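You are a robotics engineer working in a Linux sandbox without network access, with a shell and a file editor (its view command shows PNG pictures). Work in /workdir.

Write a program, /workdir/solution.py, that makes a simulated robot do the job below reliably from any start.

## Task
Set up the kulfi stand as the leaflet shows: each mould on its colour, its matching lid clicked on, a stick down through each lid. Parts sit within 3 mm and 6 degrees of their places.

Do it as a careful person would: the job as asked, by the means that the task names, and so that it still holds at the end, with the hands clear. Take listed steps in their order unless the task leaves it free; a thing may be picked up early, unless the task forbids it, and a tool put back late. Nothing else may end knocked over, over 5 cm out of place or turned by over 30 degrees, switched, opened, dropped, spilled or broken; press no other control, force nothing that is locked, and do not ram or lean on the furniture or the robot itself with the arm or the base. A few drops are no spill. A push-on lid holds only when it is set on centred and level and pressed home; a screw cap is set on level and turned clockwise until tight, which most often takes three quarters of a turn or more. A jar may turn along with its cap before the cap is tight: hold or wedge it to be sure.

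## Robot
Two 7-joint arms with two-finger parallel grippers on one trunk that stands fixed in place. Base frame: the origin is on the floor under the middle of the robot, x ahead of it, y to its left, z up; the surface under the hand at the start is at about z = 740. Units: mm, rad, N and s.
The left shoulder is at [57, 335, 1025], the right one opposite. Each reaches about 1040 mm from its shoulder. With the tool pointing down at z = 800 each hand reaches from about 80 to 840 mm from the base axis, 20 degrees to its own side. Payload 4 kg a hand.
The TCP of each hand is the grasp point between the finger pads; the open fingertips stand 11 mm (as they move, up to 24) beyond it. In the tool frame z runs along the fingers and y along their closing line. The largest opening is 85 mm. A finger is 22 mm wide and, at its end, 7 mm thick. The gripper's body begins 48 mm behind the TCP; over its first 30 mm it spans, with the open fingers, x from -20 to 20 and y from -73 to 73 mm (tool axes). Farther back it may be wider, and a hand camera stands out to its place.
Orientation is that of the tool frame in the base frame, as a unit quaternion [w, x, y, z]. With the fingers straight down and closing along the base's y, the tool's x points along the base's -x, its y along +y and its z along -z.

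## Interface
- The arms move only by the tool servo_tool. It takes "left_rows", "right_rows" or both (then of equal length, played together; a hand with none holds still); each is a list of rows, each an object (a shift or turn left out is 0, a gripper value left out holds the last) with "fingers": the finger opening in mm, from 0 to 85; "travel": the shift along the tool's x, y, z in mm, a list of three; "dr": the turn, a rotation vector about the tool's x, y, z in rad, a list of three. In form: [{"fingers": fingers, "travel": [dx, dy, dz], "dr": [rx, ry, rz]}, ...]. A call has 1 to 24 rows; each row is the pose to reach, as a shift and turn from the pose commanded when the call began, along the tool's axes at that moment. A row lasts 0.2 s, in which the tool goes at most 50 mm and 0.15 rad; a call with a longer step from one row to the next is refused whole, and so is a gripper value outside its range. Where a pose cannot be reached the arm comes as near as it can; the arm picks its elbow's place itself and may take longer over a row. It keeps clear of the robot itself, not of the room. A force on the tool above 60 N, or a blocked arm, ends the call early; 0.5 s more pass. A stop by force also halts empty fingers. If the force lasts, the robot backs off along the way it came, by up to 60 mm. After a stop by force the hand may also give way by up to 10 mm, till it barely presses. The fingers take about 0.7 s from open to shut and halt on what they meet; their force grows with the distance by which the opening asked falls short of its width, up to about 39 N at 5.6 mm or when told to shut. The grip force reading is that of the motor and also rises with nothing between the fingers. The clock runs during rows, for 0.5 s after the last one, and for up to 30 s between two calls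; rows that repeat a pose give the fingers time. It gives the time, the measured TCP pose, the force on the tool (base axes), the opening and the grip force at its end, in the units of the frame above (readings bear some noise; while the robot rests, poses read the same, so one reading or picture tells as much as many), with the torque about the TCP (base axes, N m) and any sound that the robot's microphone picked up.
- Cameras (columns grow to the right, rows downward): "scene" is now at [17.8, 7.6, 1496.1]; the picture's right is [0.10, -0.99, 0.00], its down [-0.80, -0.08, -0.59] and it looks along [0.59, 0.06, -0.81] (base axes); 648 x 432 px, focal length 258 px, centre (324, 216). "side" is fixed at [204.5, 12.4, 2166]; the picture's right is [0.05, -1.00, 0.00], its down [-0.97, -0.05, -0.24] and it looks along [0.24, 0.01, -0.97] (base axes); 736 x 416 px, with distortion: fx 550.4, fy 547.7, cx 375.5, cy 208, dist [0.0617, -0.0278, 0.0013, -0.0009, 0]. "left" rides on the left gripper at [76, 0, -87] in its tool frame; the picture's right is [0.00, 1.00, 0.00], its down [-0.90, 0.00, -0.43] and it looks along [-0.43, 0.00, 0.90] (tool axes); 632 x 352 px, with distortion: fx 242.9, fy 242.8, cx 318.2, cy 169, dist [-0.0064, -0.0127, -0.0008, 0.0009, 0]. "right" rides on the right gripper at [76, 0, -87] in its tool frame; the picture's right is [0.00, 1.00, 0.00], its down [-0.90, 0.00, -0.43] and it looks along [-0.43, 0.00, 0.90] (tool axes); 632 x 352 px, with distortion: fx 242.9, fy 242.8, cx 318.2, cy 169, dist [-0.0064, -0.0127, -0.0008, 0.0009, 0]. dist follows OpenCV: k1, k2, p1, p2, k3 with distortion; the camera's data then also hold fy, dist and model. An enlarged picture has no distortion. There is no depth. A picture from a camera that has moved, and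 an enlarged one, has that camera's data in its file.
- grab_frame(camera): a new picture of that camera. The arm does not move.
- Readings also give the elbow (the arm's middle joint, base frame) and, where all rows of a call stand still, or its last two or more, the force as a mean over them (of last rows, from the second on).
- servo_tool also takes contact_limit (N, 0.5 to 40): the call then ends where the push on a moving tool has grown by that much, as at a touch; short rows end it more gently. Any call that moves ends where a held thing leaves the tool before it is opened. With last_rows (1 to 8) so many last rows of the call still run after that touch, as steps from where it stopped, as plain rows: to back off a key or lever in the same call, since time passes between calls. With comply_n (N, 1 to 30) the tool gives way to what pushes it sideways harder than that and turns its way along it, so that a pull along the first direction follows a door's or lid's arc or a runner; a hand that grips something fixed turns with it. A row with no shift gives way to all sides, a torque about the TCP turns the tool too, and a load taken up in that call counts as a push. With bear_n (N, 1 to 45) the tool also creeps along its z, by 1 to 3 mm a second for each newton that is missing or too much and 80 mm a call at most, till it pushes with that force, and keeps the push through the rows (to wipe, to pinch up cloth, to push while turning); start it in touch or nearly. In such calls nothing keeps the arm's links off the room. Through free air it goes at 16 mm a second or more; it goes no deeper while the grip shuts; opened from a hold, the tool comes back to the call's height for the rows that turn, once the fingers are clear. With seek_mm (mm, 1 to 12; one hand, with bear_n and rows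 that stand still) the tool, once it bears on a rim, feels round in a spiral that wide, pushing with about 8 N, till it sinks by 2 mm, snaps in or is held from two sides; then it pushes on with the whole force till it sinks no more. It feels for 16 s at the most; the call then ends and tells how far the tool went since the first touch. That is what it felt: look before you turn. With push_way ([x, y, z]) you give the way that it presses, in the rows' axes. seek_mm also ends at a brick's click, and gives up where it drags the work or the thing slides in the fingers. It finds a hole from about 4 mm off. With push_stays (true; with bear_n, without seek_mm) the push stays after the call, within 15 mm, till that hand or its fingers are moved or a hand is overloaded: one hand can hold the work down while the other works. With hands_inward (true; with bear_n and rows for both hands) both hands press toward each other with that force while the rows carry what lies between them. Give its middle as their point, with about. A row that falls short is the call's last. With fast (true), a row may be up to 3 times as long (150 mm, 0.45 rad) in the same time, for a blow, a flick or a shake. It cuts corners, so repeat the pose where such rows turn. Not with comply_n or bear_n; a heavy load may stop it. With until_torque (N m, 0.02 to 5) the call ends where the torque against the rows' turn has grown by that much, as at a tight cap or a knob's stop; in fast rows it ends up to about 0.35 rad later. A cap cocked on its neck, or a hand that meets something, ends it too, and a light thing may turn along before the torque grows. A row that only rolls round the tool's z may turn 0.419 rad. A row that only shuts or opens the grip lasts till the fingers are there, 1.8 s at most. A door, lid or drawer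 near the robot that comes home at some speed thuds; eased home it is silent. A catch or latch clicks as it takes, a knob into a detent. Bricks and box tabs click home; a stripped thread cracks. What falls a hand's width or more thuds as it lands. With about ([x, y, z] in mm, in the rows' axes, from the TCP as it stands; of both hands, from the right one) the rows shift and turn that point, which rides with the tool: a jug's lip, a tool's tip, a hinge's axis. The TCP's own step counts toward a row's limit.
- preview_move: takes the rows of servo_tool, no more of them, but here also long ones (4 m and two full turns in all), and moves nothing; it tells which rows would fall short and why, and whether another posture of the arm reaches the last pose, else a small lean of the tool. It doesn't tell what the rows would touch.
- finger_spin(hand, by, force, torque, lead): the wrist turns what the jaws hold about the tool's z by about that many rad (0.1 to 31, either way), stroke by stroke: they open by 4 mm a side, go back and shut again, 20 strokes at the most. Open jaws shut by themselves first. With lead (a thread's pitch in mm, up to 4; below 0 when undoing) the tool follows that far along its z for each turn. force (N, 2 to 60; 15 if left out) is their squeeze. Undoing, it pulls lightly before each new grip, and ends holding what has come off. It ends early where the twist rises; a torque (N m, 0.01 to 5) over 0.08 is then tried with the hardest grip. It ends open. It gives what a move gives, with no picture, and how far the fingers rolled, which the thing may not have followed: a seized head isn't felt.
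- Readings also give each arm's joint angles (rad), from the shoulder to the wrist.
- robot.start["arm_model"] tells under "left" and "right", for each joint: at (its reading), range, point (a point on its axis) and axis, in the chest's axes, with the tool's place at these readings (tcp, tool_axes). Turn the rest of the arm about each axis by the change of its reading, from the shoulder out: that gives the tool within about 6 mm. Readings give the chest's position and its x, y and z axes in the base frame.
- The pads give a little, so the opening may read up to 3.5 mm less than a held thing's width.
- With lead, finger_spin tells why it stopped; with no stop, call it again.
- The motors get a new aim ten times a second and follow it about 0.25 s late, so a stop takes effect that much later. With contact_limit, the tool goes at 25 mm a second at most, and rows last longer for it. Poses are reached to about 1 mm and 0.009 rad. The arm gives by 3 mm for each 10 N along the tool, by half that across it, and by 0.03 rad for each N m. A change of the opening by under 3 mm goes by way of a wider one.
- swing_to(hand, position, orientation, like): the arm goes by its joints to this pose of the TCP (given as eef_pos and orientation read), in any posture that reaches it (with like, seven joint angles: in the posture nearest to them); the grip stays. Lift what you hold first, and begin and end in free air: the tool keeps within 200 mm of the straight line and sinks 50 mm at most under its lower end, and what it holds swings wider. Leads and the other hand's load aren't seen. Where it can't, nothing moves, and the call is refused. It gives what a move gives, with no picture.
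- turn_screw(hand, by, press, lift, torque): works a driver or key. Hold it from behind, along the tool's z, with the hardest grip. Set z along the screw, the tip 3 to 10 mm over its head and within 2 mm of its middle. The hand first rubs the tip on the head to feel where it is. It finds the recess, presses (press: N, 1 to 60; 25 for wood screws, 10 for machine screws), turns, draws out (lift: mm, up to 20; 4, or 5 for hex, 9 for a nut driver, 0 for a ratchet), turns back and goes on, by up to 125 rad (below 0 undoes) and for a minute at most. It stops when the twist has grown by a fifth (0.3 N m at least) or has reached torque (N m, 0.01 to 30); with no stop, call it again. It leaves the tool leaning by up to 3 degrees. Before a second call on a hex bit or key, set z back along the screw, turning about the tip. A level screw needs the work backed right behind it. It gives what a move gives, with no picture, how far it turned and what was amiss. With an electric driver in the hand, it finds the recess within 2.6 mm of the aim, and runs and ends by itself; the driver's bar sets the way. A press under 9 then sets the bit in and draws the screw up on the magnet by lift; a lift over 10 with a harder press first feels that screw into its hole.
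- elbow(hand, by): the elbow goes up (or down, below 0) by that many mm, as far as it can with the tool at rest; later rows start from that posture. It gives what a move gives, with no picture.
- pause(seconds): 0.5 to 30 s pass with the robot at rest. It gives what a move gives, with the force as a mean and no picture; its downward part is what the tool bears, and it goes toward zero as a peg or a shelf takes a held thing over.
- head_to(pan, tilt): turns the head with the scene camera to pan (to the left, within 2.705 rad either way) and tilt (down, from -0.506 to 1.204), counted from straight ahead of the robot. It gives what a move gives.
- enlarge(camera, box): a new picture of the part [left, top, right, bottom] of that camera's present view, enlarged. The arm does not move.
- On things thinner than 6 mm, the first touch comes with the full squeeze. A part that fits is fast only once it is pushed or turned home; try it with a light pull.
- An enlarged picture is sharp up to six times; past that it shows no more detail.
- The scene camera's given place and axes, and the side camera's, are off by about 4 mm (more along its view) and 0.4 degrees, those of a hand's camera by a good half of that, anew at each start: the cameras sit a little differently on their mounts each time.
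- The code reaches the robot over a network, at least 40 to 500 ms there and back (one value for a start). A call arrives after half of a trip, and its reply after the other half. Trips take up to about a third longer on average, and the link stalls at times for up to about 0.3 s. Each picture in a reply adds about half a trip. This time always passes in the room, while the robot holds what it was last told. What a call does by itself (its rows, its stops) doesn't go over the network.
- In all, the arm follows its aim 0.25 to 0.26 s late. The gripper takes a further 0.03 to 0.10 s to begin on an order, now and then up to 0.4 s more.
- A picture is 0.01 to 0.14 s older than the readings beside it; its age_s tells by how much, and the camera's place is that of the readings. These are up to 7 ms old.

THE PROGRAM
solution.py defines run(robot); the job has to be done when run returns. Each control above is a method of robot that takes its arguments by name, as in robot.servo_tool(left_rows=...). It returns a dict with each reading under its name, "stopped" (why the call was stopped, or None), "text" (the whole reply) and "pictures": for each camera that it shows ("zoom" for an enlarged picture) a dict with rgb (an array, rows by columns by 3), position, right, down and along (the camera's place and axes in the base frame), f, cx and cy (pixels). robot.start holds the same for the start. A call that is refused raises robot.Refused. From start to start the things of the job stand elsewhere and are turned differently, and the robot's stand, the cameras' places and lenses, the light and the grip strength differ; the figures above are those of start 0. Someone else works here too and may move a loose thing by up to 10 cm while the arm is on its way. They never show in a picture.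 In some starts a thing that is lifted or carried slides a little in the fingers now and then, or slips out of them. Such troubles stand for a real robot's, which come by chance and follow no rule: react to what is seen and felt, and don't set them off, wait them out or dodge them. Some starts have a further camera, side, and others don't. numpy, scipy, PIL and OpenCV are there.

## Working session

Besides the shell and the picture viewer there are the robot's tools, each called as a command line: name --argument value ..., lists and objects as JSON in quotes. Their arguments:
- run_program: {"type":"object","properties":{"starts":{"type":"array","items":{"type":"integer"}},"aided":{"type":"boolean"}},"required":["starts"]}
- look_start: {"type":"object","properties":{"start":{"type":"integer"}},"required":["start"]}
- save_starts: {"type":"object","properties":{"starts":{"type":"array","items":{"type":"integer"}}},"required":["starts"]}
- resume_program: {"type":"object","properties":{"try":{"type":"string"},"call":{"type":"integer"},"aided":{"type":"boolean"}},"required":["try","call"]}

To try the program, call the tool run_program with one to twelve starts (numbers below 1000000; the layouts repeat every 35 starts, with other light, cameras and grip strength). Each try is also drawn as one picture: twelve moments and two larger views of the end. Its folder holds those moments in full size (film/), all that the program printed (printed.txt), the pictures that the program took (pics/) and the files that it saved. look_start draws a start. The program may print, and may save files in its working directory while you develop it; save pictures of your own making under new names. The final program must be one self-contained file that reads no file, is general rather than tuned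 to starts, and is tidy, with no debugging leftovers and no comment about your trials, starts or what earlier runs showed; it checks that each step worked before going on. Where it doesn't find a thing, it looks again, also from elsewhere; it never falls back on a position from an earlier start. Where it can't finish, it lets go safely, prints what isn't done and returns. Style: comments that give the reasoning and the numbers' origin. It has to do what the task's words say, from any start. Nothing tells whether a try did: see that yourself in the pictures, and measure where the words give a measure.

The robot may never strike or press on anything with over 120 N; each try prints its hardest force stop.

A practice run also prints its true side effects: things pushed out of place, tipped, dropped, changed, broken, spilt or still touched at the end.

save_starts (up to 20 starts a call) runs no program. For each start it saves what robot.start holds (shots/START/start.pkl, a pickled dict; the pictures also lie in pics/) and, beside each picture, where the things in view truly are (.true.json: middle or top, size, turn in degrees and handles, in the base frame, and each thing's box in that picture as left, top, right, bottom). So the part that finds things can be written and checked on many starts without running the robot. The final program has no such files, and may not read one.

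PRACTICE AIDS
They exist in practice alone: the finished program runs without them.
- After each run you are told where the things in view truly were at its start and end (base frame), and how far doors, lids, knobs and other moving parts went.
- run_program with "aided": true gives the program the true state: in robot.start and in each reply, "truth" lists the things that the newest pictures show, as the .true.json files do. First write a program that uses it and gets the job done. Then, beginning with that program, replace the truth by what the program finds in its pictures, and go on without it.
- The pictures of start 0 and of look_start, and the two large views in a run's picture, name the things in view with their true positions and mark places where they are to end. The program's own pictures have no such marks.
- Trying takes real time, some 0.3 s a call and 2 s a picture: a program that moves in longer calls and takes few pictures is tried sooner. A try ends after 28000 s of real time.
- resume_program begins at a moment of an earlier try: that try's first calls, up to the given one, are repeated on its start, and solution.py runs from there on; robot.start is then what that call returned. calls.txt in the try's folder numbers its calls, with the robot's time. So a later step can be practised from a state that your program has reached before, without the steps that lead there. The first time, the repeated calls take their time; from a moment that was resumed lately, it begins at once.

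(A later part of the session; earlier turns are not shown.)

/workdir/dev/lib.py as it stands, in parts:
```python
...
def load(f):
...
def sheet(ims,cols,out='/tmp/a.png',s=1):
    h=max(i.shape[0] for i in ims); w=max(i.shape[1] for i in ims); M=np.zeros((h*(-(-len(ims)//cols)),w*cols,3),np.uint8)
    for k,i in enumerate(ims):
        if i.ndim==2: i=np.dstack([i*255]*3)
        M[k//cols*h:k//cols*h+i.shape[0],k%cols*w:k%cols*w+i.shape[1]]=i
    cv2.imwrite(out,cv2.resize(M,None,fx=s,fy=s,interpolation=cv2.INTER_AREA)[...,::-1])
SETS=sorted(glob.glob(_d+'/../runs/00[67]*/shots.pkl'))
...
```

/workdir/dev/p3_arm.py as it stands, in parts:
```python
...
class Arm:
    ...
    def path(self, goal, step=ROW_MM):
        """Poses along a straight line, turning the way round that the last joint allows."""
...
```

```bash
cd /workdir/dev; cat p2_vision.py
```

```text
# ---------------------------------------------------------------------------
# Pictures
# ---------------------------------------------------------------------------

def ramp(x, low, high):
    return np.clip((x - low) / (high - low), 0, 1)


def chroma(rgb):
    """log(R/G) and log(G/B): the same in light and shade; a colour cast only shifts them."""
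    log = np.log(np.asarray(rgb, np.float32) + 4)
    return log[..., 0] - log[..., 1], log[..., 1] - log[..., 2]


# How much a pixel looks like each material, from its chroma less that of the table.
# Typical values: orange (0.6, 0.9), pink (0.9, -0.6), green (-0.8, 0.8), blue (-0.8, -0.7),
# wood (0.14, 0.23), bamboo (0.03, 0.3), white (-0.1, -0.09); gloss pales them toward (0, 0).
MATERIALS = {
    "orange": lambda a, b: ramp(a - 0.1 * b, 0.18, 0.3) * ramp(b, -0.02, 0.08),
    "pink": lambda a, b: ramp(a - b, 0.2, 0.45) * ramp(-b, 0.0, 0.1) * ramp(a, 0.0, 0.12),
    "green": lambda a, b: ramp(b - a, 0.25, 0.5) * ramp(-a, 0.06, 0.18) * ramp(b, 0.0, 0.1),
    "blue": lambda a, b: ramp(-a - b, 0.4, 0.65) * ramp(-b, 0.2, 0.32) * ramp(-a, 0.05, 0.15),
    "wood": lambda a, b: ramp(a + b, 0.14, 0.26) * ramp(a, 0.03, 0.08) * ramp(-a, -0.34, -0.26) * ramp(b, 0.05, 0.12),
    "bamboo": lambda a, b: ramp(b - 1.7 * a, 0.08, 0.18) * ramp(b, 0.08, 0.16) * ramp(a, -0.16, -0.08),
    "white": lambda a, b: ramp(-a - b, 0.06, 0.14) * ramp(a, -0.27, -0.2) * ramp(b, -0.28, -0.2) * ramp(-b, -0.02, 0.04),
}


class Camera:
    """What has been learnt about a camera: its mounting error and its colour cast."""

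    def __init__(self):
        self.error = np.zeros(6)   # shift (mm) and turn (rad) in the camera's own axes
        self.table = None          # chroma of the table top


class View:
    """A picture with its camera's place. Pixel k spans k to k + 1."""

    def __init__(self, picture, camera):
        self.camera = camera
        self.rgb = np.asarray(picture["rgb"], np.float32)
        self.size = np.array(self.rgb.shape[1::-1], float)
        u, _, v = np.linalg.svd(np.array([picture["right"], picture["down"], picture["along"]], float).T)
        self.given = Pose(picture["position"], u @ v)
        self.f = np.array([picture["f"], picture.get("fy", picture["f"])], float)
        self.centre = np.array([picture["cx"], picture["cy"]], float)
        self.dist = picture.get("dist")
        self.hidden = np.zeros(self.rgb.shape[:2], np.uint8)   # pixels that tell nothing
        self._maps = {}

    def place(self, error=None):
        error = self.camera.error if error is None else error
        return self.given * Pose(error[:3], turn(error[3:]))

    @property
    def eye(self):
        return self.place().p

    def project(self, points, error=None):
        place = self.place(error)
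        v = (np.asarray(points, float) - place.p) @ place.R
        xy = v[..., :2] / np.maximum(v[..., 2:], 5.0)
        if self.dist is not None:
            k1, k2, p1, p2, k3 = self.dist
            x, y = np.clip(xy[..., 0], -2, 2), np.clip(xy[..., 1], -2, 2)
            r2 = np.minimum(x * x + y * y, 2.5)
            radial = r2 * (k1 + r2 * (k2 + r2 * k3))
            xy = xy + np.stack([x * radial + 2 * p1 * x * y + p2 * (r2 + 2 * x * x),
                                y * radial + 2 * p2 * x * y + p1 * (r2 + 2 * y * y)], -1)
        return xy * self.f + self.centre

    def scale(self, points):
        """Pixels a millimetre at these points."""
        place = self.place()
        return self.f[0] / np.maximum((np.asarray(points) - place.p) @ place.axis, 5.0)

    def shade(self, material):
        if material not in self._maps:
            smooth = cv2.GaussianBlur(self.rgb, (0, 0), 0.8)
            a, b = chroma(smooth)
            like = MATERIALS[material](a - self.camera.table[0], b - self.camera.table[1])
            # The chroma of near-black pixels (the gripper) is noise.
            floor = (45, 60) if material == "white" else (14, 24) if material in COLOURS else (35, 50)
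            self._maps[material] = like * ramp(smooth.max(-1), *floor)
        return self._maps[material]

    def read(self, image, uv, outside):
        """Nearest-pixel values; `outside` stands for what is hidden or out of the picture."""
        ij = np.floor(np.clip(uv, -1, self.size)).astype(int)
        inside = ((ij >= 0) & (ij < self.size)).all(-1)
        ij = np.clip(ij, 0, self.size.astype(int) - 1)
        i, j = ij[..., 1], ij[..., 0]
        return np.where(inside & (self.hidden[i, j] == 0), image[i, j], outside)

    def sees(self, points):
        return self.read(np.ones_like(self.hidden), self.project(points), 0) > 0

    def paint(self, image, points, value, grow=0.0):
        """Fills the outline of a convex body, grown by so many mm."""
        hull = cv2.convexHull(np.clip(self.project(points) - 0.5, -4000, 4000).round().astype(np.int32))
        cv2.fillConvexPoly(image, hull, value)
        if grow:
            width = int(min(200, 2 * grow * self.scale(np.mean(points, 0)))) + 1
            cv2.polylines(image, [hull], True, value, width)


# ---------------------------------------------------------------------------
# Shapes: what outline a thing makes in a picture
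# ---------------------------------------------------------------------------

def circle(radius, z, x=0.0, n=48, phase=0.0):
    t = (np.arange(n) + phase) * TAU / n
    return np.stack([x + radius * np.cos(t), radius * np.sin(t), np.full(n, float(z))], 1)


def lathe(profile):
    return np.concatenate([circle(radius, z) for z, radius in profile])


def box(x, y, z):
    return np.array([[i, j, k] for i in x for j in y for k in z], float)


def rectangle(x, y, z):
    return np.array([[x[0], y[0], z], [x[1], y[0], z], [x[1], y[1], z], [x[0], y[1], z]], float)


def walk(corners, spacing):
    """Evenly spaced points round a closed polygon, with its direction at each."""
    sides = np.roll(corners, -1, 0) - corners
    lengths = np.linalg.norm(sides, axis=1)
    ends = np.cumsum(lengths)
    n = max(12, int(ends[-1] / spacing))
    s = (np.arange(n) + 0.5) * ends[-1] / n
    k = np.searchsorted(ends, s)
    return corners[k] + sides[k] * (1 - (ends[k] - s) / lengths[k])[:, None], unit(sides[k])


def flatten(points, eye, toward):
    """Central projection from the eye onto a plane across the line of sight."""
    v = (points - eye) @ turn(swing(UP, unit(toward - eye)))
    return (1000 * v[:, :2] / np.maximum(v[:, 2:], 1.0)).astype(np.float32)


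def rim(corners, eye, spacing, middle=None):
    """Points on a closed line, and for each the way across the line of sight that leads outward."""
    points, tangents = walk(corners, spacing)
    middle = corners.mean(0) if middle is None else middle
    out = unit(np.cross(tangents, points - eye))
    return points, out * np.sign(((points - middle) * out).sum(1))[:, None]


def silhouette(body, eye, spacing):
    order = cv2.convexHull(flatten(body, eye, body.mean(0)), returnPoints=False)[:, 0]
    return rim(body[order], eye, spacing, body.mean(0))


def covered(points, body, eye):
    """Which points lie, as seen from the eye, within the outline of a convex body."""
    middle = body.mean(0)
    hull = cv2.convexHull(flatten(body, eye, middle))
    return np.array([cv2.pointPolygonTest(hull, (float(u), float(v)), False) > 0
                     for u, v in flatten(points, eye, middle)], bool)


class Edge:
    """Points of a thing (own frame) that show as an edge, with the way out of the material.

    A crease is an edge within the material, told by shading alone."""

    def __init__(self, material, points, out, keep=slice(None), crease=False):
        self.material, self.points, self.out, self.crease = material, points[keep], out[keep], crease


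class Shape:
    """bodies: convex parts; core: points within the material; middle: what it turns about in a fit."""
    spacing, slack = 2.5, 2.0

    def edges(self, eye):
        return [Edge(self.material, *silhouette(self.bodies[0], eye, self.spacing))]

    def cores(self):
        return [(self.material, self.core)]


class Mould(Shape):
    def __init__(self, colour):
        self.material, self.middle = colour, np.array([0, 0, MOULD_H / 2])
        self.bodies = [lathe(MOULD_PROFILE)]
        self.core = np.concatenate([circle(0.7 * mould_radius(z), z, n=8) for z in (6, 22, 38, 54, 68, 82)])

    def edges(self, eye):
        edges = super().edges(eye)
        if eye[2] > MOULD_H:
            edges.append(Edge(self.material, *rim(circle(MOULD_MOUTH_R, MOULD_H), eye, 2.5), crease=True))
        return edges


class Lid(Shape):
    spacing = 2.0

    def __init__(self, colour):
        self.material, self.middle = colour, np.array([0, 0, LID_H / 2])
        self.bodies = [lathe(LID_PROFILE), lathe(COLLAR_PROFILE)]
        self.core = np.r_[circle(21, LID_H / 2, n=16), circle(12, LID_H / 2, n=10)]

    def edges(self, eye):
        points, out = silhouette(self.bodies[0], eye, self.spacing)
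        edges = [Edge(self.material, points, out, ~covered(points, self.bodies[1], eye))]
        if eye[2] > COLLAR_TOP:
            edges.append(Edge(self.material, *rim(circle(COLLAR_MOUTH_R, COLLAR_TOP), eye, 1.0), crease=True))
            edges.append(Edge(self.material, *rim(circle(COLLAR_R, COLLAR_TOP), eye, 2.0), crease=True))
        return edges


class Stick(Shape):
    """Only the length above `sunk` shows; the rest is in a socket or a mould."""
    material, spacing = "bamboo", 1.5

    def __init__(self, sunk=0.0):
        self.sunk, self.middle = sunk, np.array([0, 0, (sunk + STICK_LENGTH) / 2])
        self.bodies = [np.r_[circle(STICK_R, sunk, n=24), circle(STICK_R, STICK_LENGTH, n=24)]]
        self.core = np.linspace(sunk + 2, STICK_LENGTH - 2, 30)[:, None] * UP

    def edges(self, eye):
        points, out = silhouette(self.bodies[0], eye, self.spacing)
        return [Edge(self.material, points, out, points[:, 2] > (self.sunk + 2 if self.sunk else -1))]


class Holder(Shape):
    """Origin in the middle of the plate, x along it. Both faces are alike."""
    material, spacing, middle = "white", 4.0, np.zeros(3)
    bodies = [box((-HOLDER_L, HOLDER_L), (-HOLDER_W, HOLDER_W), (-HOLDER_T, HOLDER_T))]
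    core = np.r_[box((0, -62, 62, -120, 120), (0, -12, 12), (0,)), box(np.arange(-140, 141, 28), (-24, 24), (0,))]

    def edges(self, eye):
        edges = super().edges(eye)
        near = HOLDER_T * np.sign(eye[2])
        for x, radius in [(x, HOLE_R) for x in SEATS] + [(x, PIN_HOLE_R) for x in (-POST_X, POST_X)]:
            top, bottom = circle(radius, near, x), circle(radius, -near, x)
            # One sees through a hole only where its upper and its lower rim overlap.
            points, out = rim(top, eye, 2.5)
            through = covered(points, bottom, eye)
            edges += [Edge("white", points, -out, through), Edge("white", points, -out, ~through, crease=True)]
            points, out = rim(bottom, eye, 2.5)
            edges.append(Edge("white", points, -out, covered(points, top, eye)))
        return edges


class Stand(Shape):
    """Origin in the middle of the plate's top, x from orange to blue. It is known by its stripes."""
    middle, slack = np.zeros(3), 20.0
    bodies = [box((-STAND_L, STAND_L), (-STAND_W, STAND_W), (-STAND_T, 0))]

    def edges(self, eye):
        edges = []
        for colour, x in zip(COLOURS, SEATS):
            points, out = rim(rectangle((x - STRIPE_W, x + STRIPE_W), (-STRIPE_L, STRIPE_L), 0), eye, 3.0)
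            # The ring on each stripe reaches its sides and spoils the edge there.
            ring = np.r_[circle(RING_R + 2, 0, x, 16), circle(RING_R + 2, RING_H, x, 16)]
            edges.append(Edge(colour, points, out, ~covered(points, ring, eye)))
        return edges

    def cores(self):
        return [(colour, box((x, x - 13, x + 13), (0, -36, 36, -25, 25), (0,))) for colour, x in zip(COLOURS, SEATS)]


class Board(Shape):
    """Origin in the middle of its top, y along it."""
    material, spacing, middle = "wood", 8.0, np.zeros(3)
    bodies = [box((-BOARD_W, BOARD_W), (-BOARD_L, BOARD_L), (-BOARD_T, 0))]
    core = box((0, -80, 80, -20, 20, -50, 50), (0, -145, 145, -100, 100, -50, 50), (0,))


class Leaflet(Shape):
    """Origin in the middle of its foot, x toward its back."""
    material, spacing, middle = "white", 12.0, np.zeros(3)
    bodies = [np.r_[box((0, 3), (-LEAFLET_W, LEAFLET_W), (0,)),
                    box((LEAFLET_BACK, LEAFLET_BACK + 3), (-LEAFLET_W, LEAFLET_W), (LEAFLET_H,))]]
    core = np.array([[LEAFLET_BACK * t, y, LEAFLET_H * t] for t in (0.08, 0.3, 0.5, 0.7, 0.95)
                     for y in np.linspace(-200, 200, 11)])


# ---------------------------------------------------------------------------
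# Finding shapes in pictures
# ---------------------------------------------------------------------------

def hunt(shape, view, rests, area, grid, halo, shades=None):
    """Tries each way of resting at each place of area = (x0, x1, y0, y1).

    A place scores by its material within the outline, less that just outside it.
    Gives (score, pose) of each way and tile of the area, the best first."""
    shades = shades or {material: view.shade(material) for material, _ in shape.cores()}
    x, y = np.meshgrid(np.arange(area[0], area[1], grid), np.arange(area[2], area[3], grid))
    places = np.stack([x.ravel(), y.ravel(), 0 * x.ravel()], 1)
    found, worth = [], {}
    for rest in rests:
        # Only places with some of the material near the thing's middle are worth a score.
        height = round(float(rest(shape.middle)[2]))
        if height not in worth:
            reach = int(2 * shape.slack * view.scale(places.mean(0) + height * UP)) + 1
            near = cv2.dilate(np.max(list(shades.values()), 0), np.ones((reach, reach), np.uint8))
            worth[height] = places[view.read(near, view.project(places + height * UP), 0) > 0.5]
        spots = worth[height] - rest(shape.middle) * [1, 1, 0]
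        tiles = (spots[:, 0] // 160) * 100 + spots[:, 1] // 160
        for tile in np.unique(tiles):
            at = spots[tiles == tile]
            score = np.zeros(len(at))
            for material, core in shape.cores():
                score += view.read(shades[material], view.project(at[:, None] + rest(core)), 0.3).mean(1)
            score /= len(shape.cores())
            best = np.argsort(-score)[:max(30, len(at) // 4)]
            at, score = at[best], score[best]
            outline = [e for e in shape.edges(rest.shifted(at[0]).inverse()(view.eye)) if not e.crease]
            total = sum(len(e.points) for e in outline)
            for e in outline:
                if len(e.points):
                    around = rest((e.points + halo * e.out)[::max(1, total // 60)])
                    spill = view.read(shades[e.material], view.project(at[:, None] + around), 0.2)
                    score -= spill.mean(1) * len(e.points) / total
            found.append((float(score.max()), rest.shifted(at[score.argmax()])))
    return sorted(found, key=lambda item: -item[0])


def match_edges(shape, pose, view, reach, creases):
    """Looks across each edge, up to `reach` mm either way, for the step in the picture.

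    Gives the visible points, their normals in the picture, where the step is, and which had one."""
    edges = [e for e in shape.edges(pose.inverse()(view.eye)) if len(e.points) and (creases or not e.crease)]
    matches = []
    for material, crease in sorted({(e.material, e.crease) for e in edges}):
        group = [e for e in edges if (e.material, e.crease) == (material, crease)]
        points, out = np.concatenate([e.points for e in group]), np.concatenate([e.out for e in group])
        seen = view.sees(pose(points))
        if not seen.any():
            continue
        points, out = points[seen], out[seen]
        uv = view.project(pose(points))
        ahead = view.project(pose(points + 0.2 * np.cross(out, unit(points - pose.inverse()(view.eye))))) - uv
        normal = unit(ahead[:, ::-1] * [1, -1])
        normal *= np.sign(((view.project(pose(points + 0.2 * out)) - uv) * normal).sum(1))[:, None]
        limit = np.clip(reach * view.scale(pose(points)), 1.5, 90)
        steps = np.arange(-np.ceil(limit.max()) - 4, np.ceil(limit.max()) + 4.1, 0.5)
        lines = uv[:, None] + steps[:, None] * normal[:, None]
        at = [lines[..., 1] - 0.5, lines[..., 0] - 0.5]
        colour = np.stack([map_coordinates(view.rgb[..., c], at, order=1, mode="nearest") for c in range(3)], -1)
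        contrast = (2 * np.linalg.norm(gaussian_filter1d(colour, 1.8, axis=1, order=1), axis=-1)
                    / (gaussian_filter1d(colour.mean(-1), 4, axis=1) + 25))
        like = map_coordinates(view.shade(material), at, order=1, mode="nearest")
        inner, outer = np.roll(like, 5, 1), np.roll(like, -5, 1)   # 2.5 pixels to either side
        weight = np.maximum(inner, outer) if crease else inner * (1 - 0.75 * outer)
        peak = (contrast >= np.roll(contrast, 1, 1)) & (contrast >= np.roll(contrast, -1, 1))
        score = (np.sqrt(contrast) * weight * peak * (abs(steps) <= limit[:, None])
                 * view.read(np.ones_like(view.hidden), lines, 0) * (1 - 0.3 * (steps / limit[:, None]) ** 2))
        row, k = np.arange(len(points)), np.clip(score.argmax(1), 1, len(steps) - 2)
        a, b, c = (contrast[row, k + d] for d in (-1, 0, 1))
        offset = steps[k] + 0.25 * np.clip((a - c) / np.minimum(a - 2 * b + c, -1e-9), -1, 1)
        good = (score[row, k] > 0.035) & (b > 0.012)
        matches.append((points, normal, uv + offset[:, None] * normal, good, np.full(len(points), crease)))
    return [np.concatenate(column) for column in zip(*matches)] if matches else None


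class Fit:
    """pose, and how far the pictures bear it out: the share of its visible outline that was
    found (support), the share of its core in the right material (fill), the points seen."""

    def __init__(self, pose, support=0.0, fill=0.0, seen=0):
        self.pose, self.support, self.fill, self.seen = pose, support, fill, seen

    def good(self, support=0.55, fill=0.6):
        return self.support >= support and self.fill >= fill and self.seen >= 20


FREE = (30, 30, 30, 0.5, 0.5, 0.5)
FLAT = (30, 30, 0.02, 1e-4, 1e-4, 0.5)   # lying level at a known height


def fit(shape, guess, views, reaches, slack=FREE, axes=np.eye(3), calibrate=None):
    """Moves the shape until its edges lie on those of the pictures, with ever shorter reaches.

    slack: how far it may be off the guess (mm, rad) along and about `axes`.
    calibrate: (camera, slack) if that camera's mounting error is to be fitted too."""
    middle = guess(shape.middle)
    sigma = np.r_[slack, calibrate[1] if calibrate else []]
    error0 = calibrate[0].error.copy() if calibrate else None
    x = np.zeros(len(sigma))

    def pose_at(x):
        spin = turn(axes @ x[3:6])
        return Pose(middle + axes @ x[:3] + spin @ (guess.p - middle), spin @ guess.R)

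    def misfit(x, matches):
        pose = pose_at(x)
        errors = [error0 + x[6:] if calibrate and view.camera is calibrate[0] else None for view, _ in matches]
        return np.concatenate([((view.project(pose(m[0]), error) - m[2]) * m[1]).sum(1)
                               for (view, m), error in zip(matches, errors)])

    for reach in reaches:
        pose = pose_at(x)
        matches = [(view, match_edges(shape, pose, view, reach, reach <= 1.6)) for view in views]
        matches = [(view, m) for view, m in matches if m]
        if not matches:
            return Fit(guess)
        good = np.concatenate([m[3] for _, m in matches])
        scale = np.concatenate([view.scale(pose(m[0])) for view, m in matches])
        noise = np.maximum(0.25 * reach * scale, 0.5)   # pixels
        # Neighbouring points err together, so all of them count like some forty.
        share = min(1.0, 40 * len(matches) / max(1, good.sum()))
        for _ in range(5):
            r = misfit(x, matches)
            nudge = np.tile([1e-2] * 3 + [1e-4] * 3, len(x) // 6)
            J = np.stack([(misfit(x + d, matches) - r) / d.sum() for d in np.diag(nudge)], 1)
            w = share * good / noise ** 2 / (1 + (r / noise) ** 2) ** 1.5
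            x = x - np.linalg.solve(J.T @ (J * w[:, None]) + np.diag(sigma ** -2.0), J.T @ (w * r) + x / sigma ** 2)
        if calibrate:
            calibrate[0].error = error0 + x[6:]
    pose = pose_at(x)
    outline = ~np.concatenate([m[4] for _, m in matches])
    close = good & (abs(misfit(x, matches)) < np.maximum(0.5 * scale, 1.2))
    filled = np.concatenate([view.read(view.shade(material), view.project(pose(core)), np.nan)
                             for view in views for material, core in shape.cores()])
    filled = filled[np.isfinite(filled)]
    return Fit(pose, close[outline].mean() if outline.any() else 0.0,
               filled.mean() if len(filled) else 0.0, int(outline.sum()))
```

```bash
cd /workdir/dev; cat lib.py t2.py t4.py x_collect.py
```

```text
import glob,pickle,os
_d=os.path.dirname(os.path.abspath(__file__))
exec(''.join(open(os.path.join(_d,f)).read() for f in ['p1_base.py','p1b_dims.py','p2_vision.py','p3_arm.py']))
np.set_printoptions(precision=2,suppress=True,linewidth=190)
def load(f):
    T,S=pickle.load(open(f,'rb')); cams={c:Camera() for c in('scene','left','right')}
    for c in cams:
        px=np.concatenate([p['rgb'].reshape(-1,3)[::7] for p in S if p['cam']==c and 'dist' not in p and p['tag'] in('survey','stand')][(c=='scene'):])
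        a,b=chroma(px); cams[c].table=np.array([np.median(a),np.median(b)])
    V=[]
    for p in S:
        v=View(p,cams[p['cam']]); v.tag=p['tag']; v.cam=p['cam']; v.tool=p.get('tool'); V.append(v)
    return T,V,cams
def draw(v,items,s=1):
    im=cv2.resize(v.rgb.astype(np.uint8),None,fx=s,fy=s,interpolation=cv2.INTER_CUBIC)
    for shape,pose in items:
        for e in shape.edges(pose.inverse()(v.eye)):
            for u in v.project(pose(e.points)):
                if abs(u).max()<5000: cv2.circle(im,(int((u[0]*s-.5)*16),int((u[1]*s-.5)*16)),12,(0,255,255) if e.crease else (255,255,0),-1,cv2.LINE_AA,4)
    return im
def sheet(ims,cols,out='/tmp/a.png',s=1):
    h=max(i.shape[0] for i in ims); w=max(i.shape[1] for i in ims); M=np.zeros((h*(-(-len(ims)//cols)),w*cols,3),np.uint8)
    for k,i in enumerate(ims):
        if i.ndim==2: i=np.dstack([i*255]*3)
        M[k//cols*h:k//cols*h+i.shape[0],k%cols*w:k%cols*w+i.shape[1]]=i
    cv2.imwrite(out,cv2.resize(M,None,fx=s,fy=s,interpolation=cv2.INTER_AREA)[...,::-1])
SETS=sorted(glob.glob(_d+'/../runs/00[67]*/shots.pkl'))
def thing(T,n): return [t for t in T if n in t['name']]
def resid(shape,pose,views,reach=1.0,creases=True):
    P=[];R=[];C=[]
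    for v in views:
        m=match_edges(shape,pose,v,reach,creases)
        if not m: continue
        r=((m[2]-v.project(pose(m[0])))*m[1]).sum(1)/v.scale(pose(m[0]))
        P.append(m[0][m[3]]);R.append(r[m[3]]);C.append(m[4][m[3]])
    return np.concatenate(P),np.concatenate(R),np.concatenate(C)
import json
def loadpic(f,cam):
    p=json.load(open(f[:-4]+'.json')); p['rgb']=cv2.imread(f)[...,::-1]; return View(p,cam)
from lib import *
import lib
lib.STRIPE_L=float(os.environ.get('SL',43)); lib.STRIPE_W=float(os.environ.get('SW',19.75))
A=[];out={}
for f in SETS:
    T,V,cams=load(f); t=thing(T,'stand')[0]
    g=level([*t['centre'][:2],750.4],np.radians(t['yaw']))
    for c in('left','right'):
        vs=[v for v in V if v.cam==c and v.tag=='stand']
        r=fit(Stand(),g,vs,(6,4,2,1,1),(10,10,.01,1e-4,1e-4,.1),calibrate=(cams[c],(3,3,3,.006,.006,.006)))
        P,R,_=resid(Stand(),r.pose,vs); end=abs(P[:,1])>lib.STRIPE_L-.01
        print(f[-18:-10],c,r.pose.p-g.p,round(np.degrees(r.pose.yaw),2),'end %.2f side %.2f'%(np.median(R[end]),np.median(R[~end])),'pitch %.2f'%(np.polyfit(P[~end,0],R[~end]*np.sign((P[~end,0]+124)%62-31),1)[0]*62),[ (fit(Stand(),r.pose,[v],(1,1),FLAT).pose.p-r.pose.p)[:2] for v in vs])
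    out[f]=({c:cams[c].error for c in cams},r.pose)
pickle.dump(out,open('/tmp/cal.pkl','wb'))
ims=[draw(v,[(Stand(),r.pose)],1.5) for v in vs[:2]]
sheet(ims,2)
from lib import *
cal=pickle.load(open('/tmp/cal.pkl','rb'))
E={'mould':[],'lid':[],'holder':[],'stick':[]};ims=[]
for f in SETS:
    T,V,cams=load(f)
    for c in cams: cams[c].error=cal[f][0][c]
    for v in V:
        if v.tag.endswith('mould') or v.tag.endswith('lid'):
            t=thing(T,v.tag)[0]; k=v.tag.split()[-1]; sh=(Mould if k=='mould' else Lid)(v.tag.split()[0]); h=42.5 if k=='mould' else 10.5
            if t['tilt']>40: continue
            r=fit(sh,level(np.array(t['centre'])-[3,2,h]),[v],(8,5,3,1.5,.8,.6))
            e=np.r_[r.pose([0,0,h])-t['centre'],np.degrees(r.pose.tilt)-t['tilt'],r.pose.p[2]-t['foot_top_z'][0],r.support,r.fill]
            if t['tilt']==0: E[k].append(e)
            if t['tilt'] or r.support<.8 or e[3]>1.5: print(f[-18:-10],v.tag,t['tilt'],e)
        if v.tag=='holder':
            t=thing(T,'holder')[0]; r=fit(Holder(),level(np.array(t['centre'])+2,np.radians(t['yaw'])),[v],(8,5,3,1.5,.8,.6))
            E['holder'].append(np.r_[r.pose.p-t['centre'],np.degrees(r.pose.tilt),np.degrees(r.pose.yaw)-t['yaw'],r.support,r.fill])
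        if v.tag=='stick':
            t=min(thing(T,'stick'),key=lambda t:np.linalg.norm(v.project(t['centre'])-v.size/2)); sh=Stick(28)
            r=fit(sh,level(np.array(t['centre'])-[2,2,67]),[v],(6,3,1.5,.8,.6),(9,9,.3,.01,.01,.1))
            E['stick'].append(np.r_[r.pose([0,0,67.5])-t['centre'],np.degrees(r.pose.tilt),0,r.support,r.fill])
            if len(ims)<12 and len(E['stick'])%2: ims+=[draw(v,[(sh,r.pose)]),v.shade('bamboo')]
for k in E: print(k,len(E[k]),np.mean(E[k],0),np.std(E[k],0),np.min(E[k],0)[-2:])
sheet(ims,4,s=.75)
import pickle
class Rig:
    def __init__(s,robot):
        s.robot=robot; s.last=robot.start; s.shots=[]; s.truth={}
    def call(s,name,**kw):
        r=getattr(s.robot,name)(**kw); s.last={**s.last,**r}; return r
    def shot(s,cam,box=None,tag=''):
        if box is None: r=s.call('grab_frame',camera=cam); p=r['pictures'][cam]
        else: r=s.call('enlarge',camera=cam,box=[int(b) for b in box]); p=r['pictures']['zoom']
        p=dict(p); p['tag']=tag; p['cam']=cam; p['truth']=r.get('truth')
        if cam in('left','right'): t=Arm(s,cam).pose; p['tool']=(t.p,t.R); p['width']=Arm(s,cam).width
        s.shots.append(p); return p
    def zoom(s,arm,P,halfw,tag=''):
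        t=arm.pose
        c=t([76,0,-87.]); A=t.R@np.array([[0,1,0],[-.9028,0,-.43],[-.43,0,.9028]]).T
        v=A.T@(np.array(P)-c); u=v[:2]/v[2]*243+[318.2,169]
        hw=min(315,max(53,halfw/v[2]*243)); hh=hw*352/632
        u=np.clip(u,[hw,hh],[632-hw,352-hh])
        return s.shot(arm.name,[u[0]-hw,u[1]-hh,u[0]+hw,u[1]+hh],tag)
def run(robot):
    g=Rig(robot); L,R=Arm(g,'left'),Arm(g,'right')
    for a in(L,R):
        a.take_rest_posture()
    g.call('head_to',pan=0,tilt=0.9)
    p=g.shot('scene',tag='survey'); T=g.last['truth']
    def pix(P):
        v=np.array([p['right'],p['down'],p['along']])@(np.array(P)-p['position']); return v[:2]/v[2]*p['f']+[p['cx'],p['cy']]
    for y in(-300,0,300):
        u=pix([600,y,760]); hw=p['f']*0.42
        g.shot('scene',[u[0]-hw,u[1]-hw/1.5,u[0]+hw,u[1]+hw/1.5],'survey')
    def look(a,P,roll,dist,lean=(0,0,0),slant=.4):
        P=np.array(P,float); az=np.arctan2(*(P-a.shoulder)[1::-1])
        Rr=turn(np.array(lean,float))@pointing_down(az+roll)
        for _ in range(3):
            t=Pose(P-Rr@[76-slant*dist,0,dist-87],Rr); t=a.within_reach(t); Rr=t.R
        z=max(a.pose.p[2],t.p[2],940)
        a.go(a.within_reach(Pose([*a.pose.p[:2],z],a.pose.R))); a.go(a.within_reach(Pose([*t.p[:2],z],t.R))); a.go(t)
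    st=[t for t in T if 'stand' in t['name']][0]; S=[*st['centre'][:2],748]
    for a in(L,R):
        for roll,lean in((1.3,(0,0,0)),(np.pi,(0,-.45,0)),(4.9,(0,0,0))) [::a.side]:
            look(a,S,roll,280,lean); g.zoom(a,S,250,'stand')
        if a is L:
            h=[t for t in T if 'holder' in t['name']][0]
            for roll in(4.7,np.pi,1.5): look(a,h['centre'],roll,290); g.zoom(a,h['centre'],260,'holder')
            for t in [t for t in T if 'stick' in t['name']][::3]:
                P=np.array(t['centre'])+[0,0,30]
                look(a,P,1.8,190,slant=.45); g.shot(a.name,tag='stickfull'); g.zoom(a,P,90,'stick')
        else:
            for t in T:
                if t['name'].endswith('lid') or t['name'].endswith('mould'):
                    lid=t['name'].endswith('lid')
                    look(a,t['centre'],4.5 if t['centre'][0]<700 else 3.3,190 if lid else 220); g.zoom(a,t['centre'],75 if lid else 100,t['name'])
        a.go(a.within_reach(Pose([*a.pose.p[:2],1000],a.pose.R))); a.go(a.rest)
    g.shot('scene',tag='end')
    pickle.dump((T,g.shots),open('shots.pkl','wb'))
```

View /workdir/start0/pics/000_scene.png

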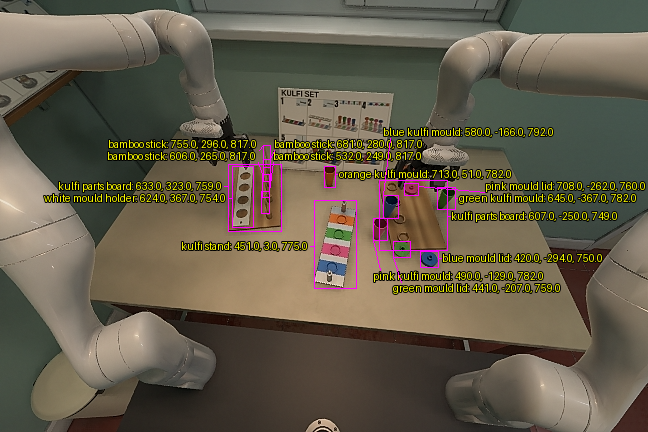

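```bash
cd /workdir; ls shots/0 shots/0/pics start0 start0/pics runs/007_start4 | head -80; python3 -c "
import json
d=json.load(open('shots/0/pics/'+[f for f in __import__('os').listdir('shots/0/pics') if 'scene.true' in f][0]))
for t in (d if isinstance(d,list) else d.get('things',d)): print(t)
"; nproc; free -g
```

```text
runs/007_start4:
calls.txt
film
film.png
pics
printed.txt
shots.pkl
solution.py

shots/0:
pics
start.pkl

shots/0/pics:
000_left.json
000_left.png
000_left.true.json
000_right.json
000_right.png
000_right.true.json
000_scene.json
000_scene.png
000_scene.true.json
000_side.json
000_side.png
000_side.true.json

start0:
pics

start0/pics:
000_left.json
000_left.png
000_right.json
000_right.png
000_scene.json
000_scene.png
000_side.json
000_side.png
{'name': 'kulfi stand', 'centre': [451.0, 3.0, 775.0], 'size': [296.0, 90.0, 71.0], 'yaw': 174.0, 'tilt': 0, 'foot_top_z': [740.0, 811.0], 'box': [314, 200, 356, 288]}
{'name': 'white mould holder', 'centre': [624.0, 367.0, 754.0], 'size': [292.0, 56.0, 8.0], 'yaw': 12.0, 'tilt': 0, 'foot_top_z': [750.0, 758.0], 'box': [232, 166, 253, 227]}
{'name': 'orange kulfi mould', 'centre': [713.0, 51.0, 782.0], 'size': [44.0, 44.0, 85.0], 'yaw': 173.0, 'tilt': 0, 'foot_top_z': [740.0, 825.0], 'box': [324, 166, 335, 187]}
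{'name': 'bamboo stick', 'centre': [532.0, 249.0, 817.0], 'size': [6.0, 6.0, 135.0], 'yaw': -78.0, 'tilt': 0, 'foot_top_z': [750.0, 885.0], 'box': [261, 191, 269, 213]}
{'name': 'green kulfi mould', 'centre': [645.0, -367.0, 782.0], 'size': [44.0, 44.0, 85.0], 'yaw': 161.0, 'tilt': 0, 'foot_top_z': [740.0, 825.0], 'box': [437, 187, 455, 209]}
{'name': 'bamboo stick', 'centre': [606.0, 265.0, 817.0], 'size': [6.0, 6.0, 135.0], 'yaw': -78.0, 'tilt': 0, 'foot_top_z': [750.0, 885.0], 'box': [262, 174, 269, 197]}
{'name': 'pink kulfi mould', 'centre': [490.0, -129.0, 782.0], 'size': [44.0, 44.0, 85.0], 'yaw': -41.0, 'tilt': 0, 'foot_top_z': [740.0, 825.0], 'box': [373, 218, 387, 240]}
{'name': 'bamboo stick', 'centre': [681.0, 280.0, 817.0], 'size': [6.0, 6.0, 135.0], 'yaw': -78.0, 'tilt': 0, 'foot_top_z': [750.0, 885.0], 'box': [263, 159, 270, 181]}
{'name': 'blue kulfi mould', 'centre': [580.0, -166.0, 792.0], 'size': [44.0, 44.0, 85.0], 'yaw': 9.0, 'tilt': 0, 'foot_top_z': [750.0, 835.0], 'box': [383, 195, 398, 218]}
{'name': 'bamboo stick', 'centre': [755.0, 296.0, 817.0], 'size': [6.0, 6.0, 135.0], 'yaw': -78.0, 'tilt': 0, 'foot_top_z': [750.0, 885.0], 'box': [263, 145, 270, 167]}
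{'name': 'orange mould lid', 'centre': [823.0, -264.0, 750.0], 'size': [51.0, 51.0, 21.0], 'yaw': -80.0, 'tilt': 0, 'foot_top_z': [740.0, 761.0]}
{'name': 'green mould lid', 'centre': [441.0, -207.0, 759.0], 'size': [51.0, 51.0, 21.0], 'yaw': -118.0, 'tilt': 22, 'foot_top_z': [736.0, 782.0], 'box': [393, 241, 410, 257]}
{'name': 'pink mould lid', 'centre': [708.0, -262.0, 760.0], 'size': [51.0, 51.0, 21.0], 'yaw': 71.0, 'tilt': 0, 'foot_top_z': [750.0, 771.0], 'box': [404, 183, 418, 195]}
{'name': 'blue mould lid', 'centre': [420.0, -294.0, 750.0], 'size': [51.0, 51.0, 21.0], 'yaw': 46.0, 'tilt': 0, 'foot_top_z': [740.0, 761.0], 'box': [420, 251, 438, 267]}
{'name': 'kulfi parts board', 'centre': [633.0, 323.0, 759.0], 'size': [180.0, 310.0, 38.0], 'yaw': -78.0, 'tilt': 0, 'foot_top_z': [740.0, 778.0], 'box': [228, 164, 281, 231]}
{'name': 'kulfi parts board', 'centre': [607.0, -250.0, 749.0], 'size': [180.0, 310.0, 18.0], 'yaw': -83.0, 'tilt': 0, 'foot_top_z': [740.0, 758.0], 'box': [379, 180, 447, 250]}
2
               total        used        free      shared  buff/cache   available
Mem:               3           0           3           0           0           3
Swap:              0           0           0
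```

```bash
cd /workdir/dev; cat > /tmp/v.py <<'E'
import sys; sys.path.insert(0,'/workdir/dev')
from lib import *
T,V,cams=load(SETS[4])
print(SETS[4],[(i,v.tag,v.cam) for i,v in enumerate(V)])
ims=[v.rgb.astype(np.uint8) for v in V if v.tag in('stand',)][:3]+[v.rgb.astype(np.uint8) for v in V if v.tag=='survey'][1:]
sheet(ims,3)
E
python3 /tmp/v.py; ls ../runs/008_start1 ../runs/008_start1/pics ../runs/004_start1/pics
```

```text
/workdir/dev/../runs/007_start4/shots.pkl [(0, 'survey', 'scene'), (1, 'survey', 'scene'), (2, 'survey', 'scene'), (3, 'survey', 'scene'), (4, 'stand', 'left'), (5, 'stand', 'left'), (6, 'stand', 'left'), (7, 'holder', 'left'), (8, 'holder', 'left'), (9, 'holder', 'left'), (10, 'stickfull', 'left'), (11, 'stick', 'left'), (12, 'stickfull', 'left'), (13, 'stick', 'left'), (14, 'stand', 'right'), (15, 'stand', 'right'), (16, 'stand', 'right'), (17, 'orange kulfi mould', 'right'), (18, 'green kulfi mould', 'right'), (19, 'pink kulfi mould', 'right'), (20, 'blue kulfi mould', 'right'), (21, 'orange mould lid', 'right'), (22, 'green mould lid', 'right'), (23, 'pink mould lid', 'right'), (24, 'blue mould lid', 'right'), (25, 'end', 'scene')]
../runs/004_start1/pics:
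000_left.json
000_left.png
000_right.json
000_right.png
000_scene.json
000_scene.png
000_side.json
000_side.png
003_zoom.json
003_zoom.png
006_zoom.json
006_zoom.png
008_zoom.json
008_zoom.png
013_zoom.json
013_zoom.png
016_zoom.json
016_zoom.png
018_zoom.json
018_zoom.png
024_zoom.json
024_zoom.png
027_zoom.json
027_zoom.png
029_zoom.json
029_zoom.png
032_left.json
032_left.png
033_zoom.json
033_zoom.png
036_left.json
036_left.png
037_zoom.json
037_zoom.png
038_zoom.json
038_zoom.png
039_zoom.json
039_zoom.png
040_zoom.json
040_zoom.png
041_zoom.json
041_zoom.png
042_zoom.json
042_zoom.png
043_zoom.json
043_zoom.png
046_left.json
046_left.png
047_zoom.json
047_zoom.png
050_scene.json
050_scene.png
051_zoom.json
051_zoom.png

../runs/008_start1:
calls.txt
film
film.png
pics
printed.txt
solution.py

../runs/008_start1/pics:
000_left.json
000_left.png
000_right.json
000_right.png
000_scene.json
000_scene.png
000_side.json
000_side.png
009_zoom.json
009_zoom.png
014_zoom.json
014_zoom.png
021_zoom.json
021_zoom.png
```

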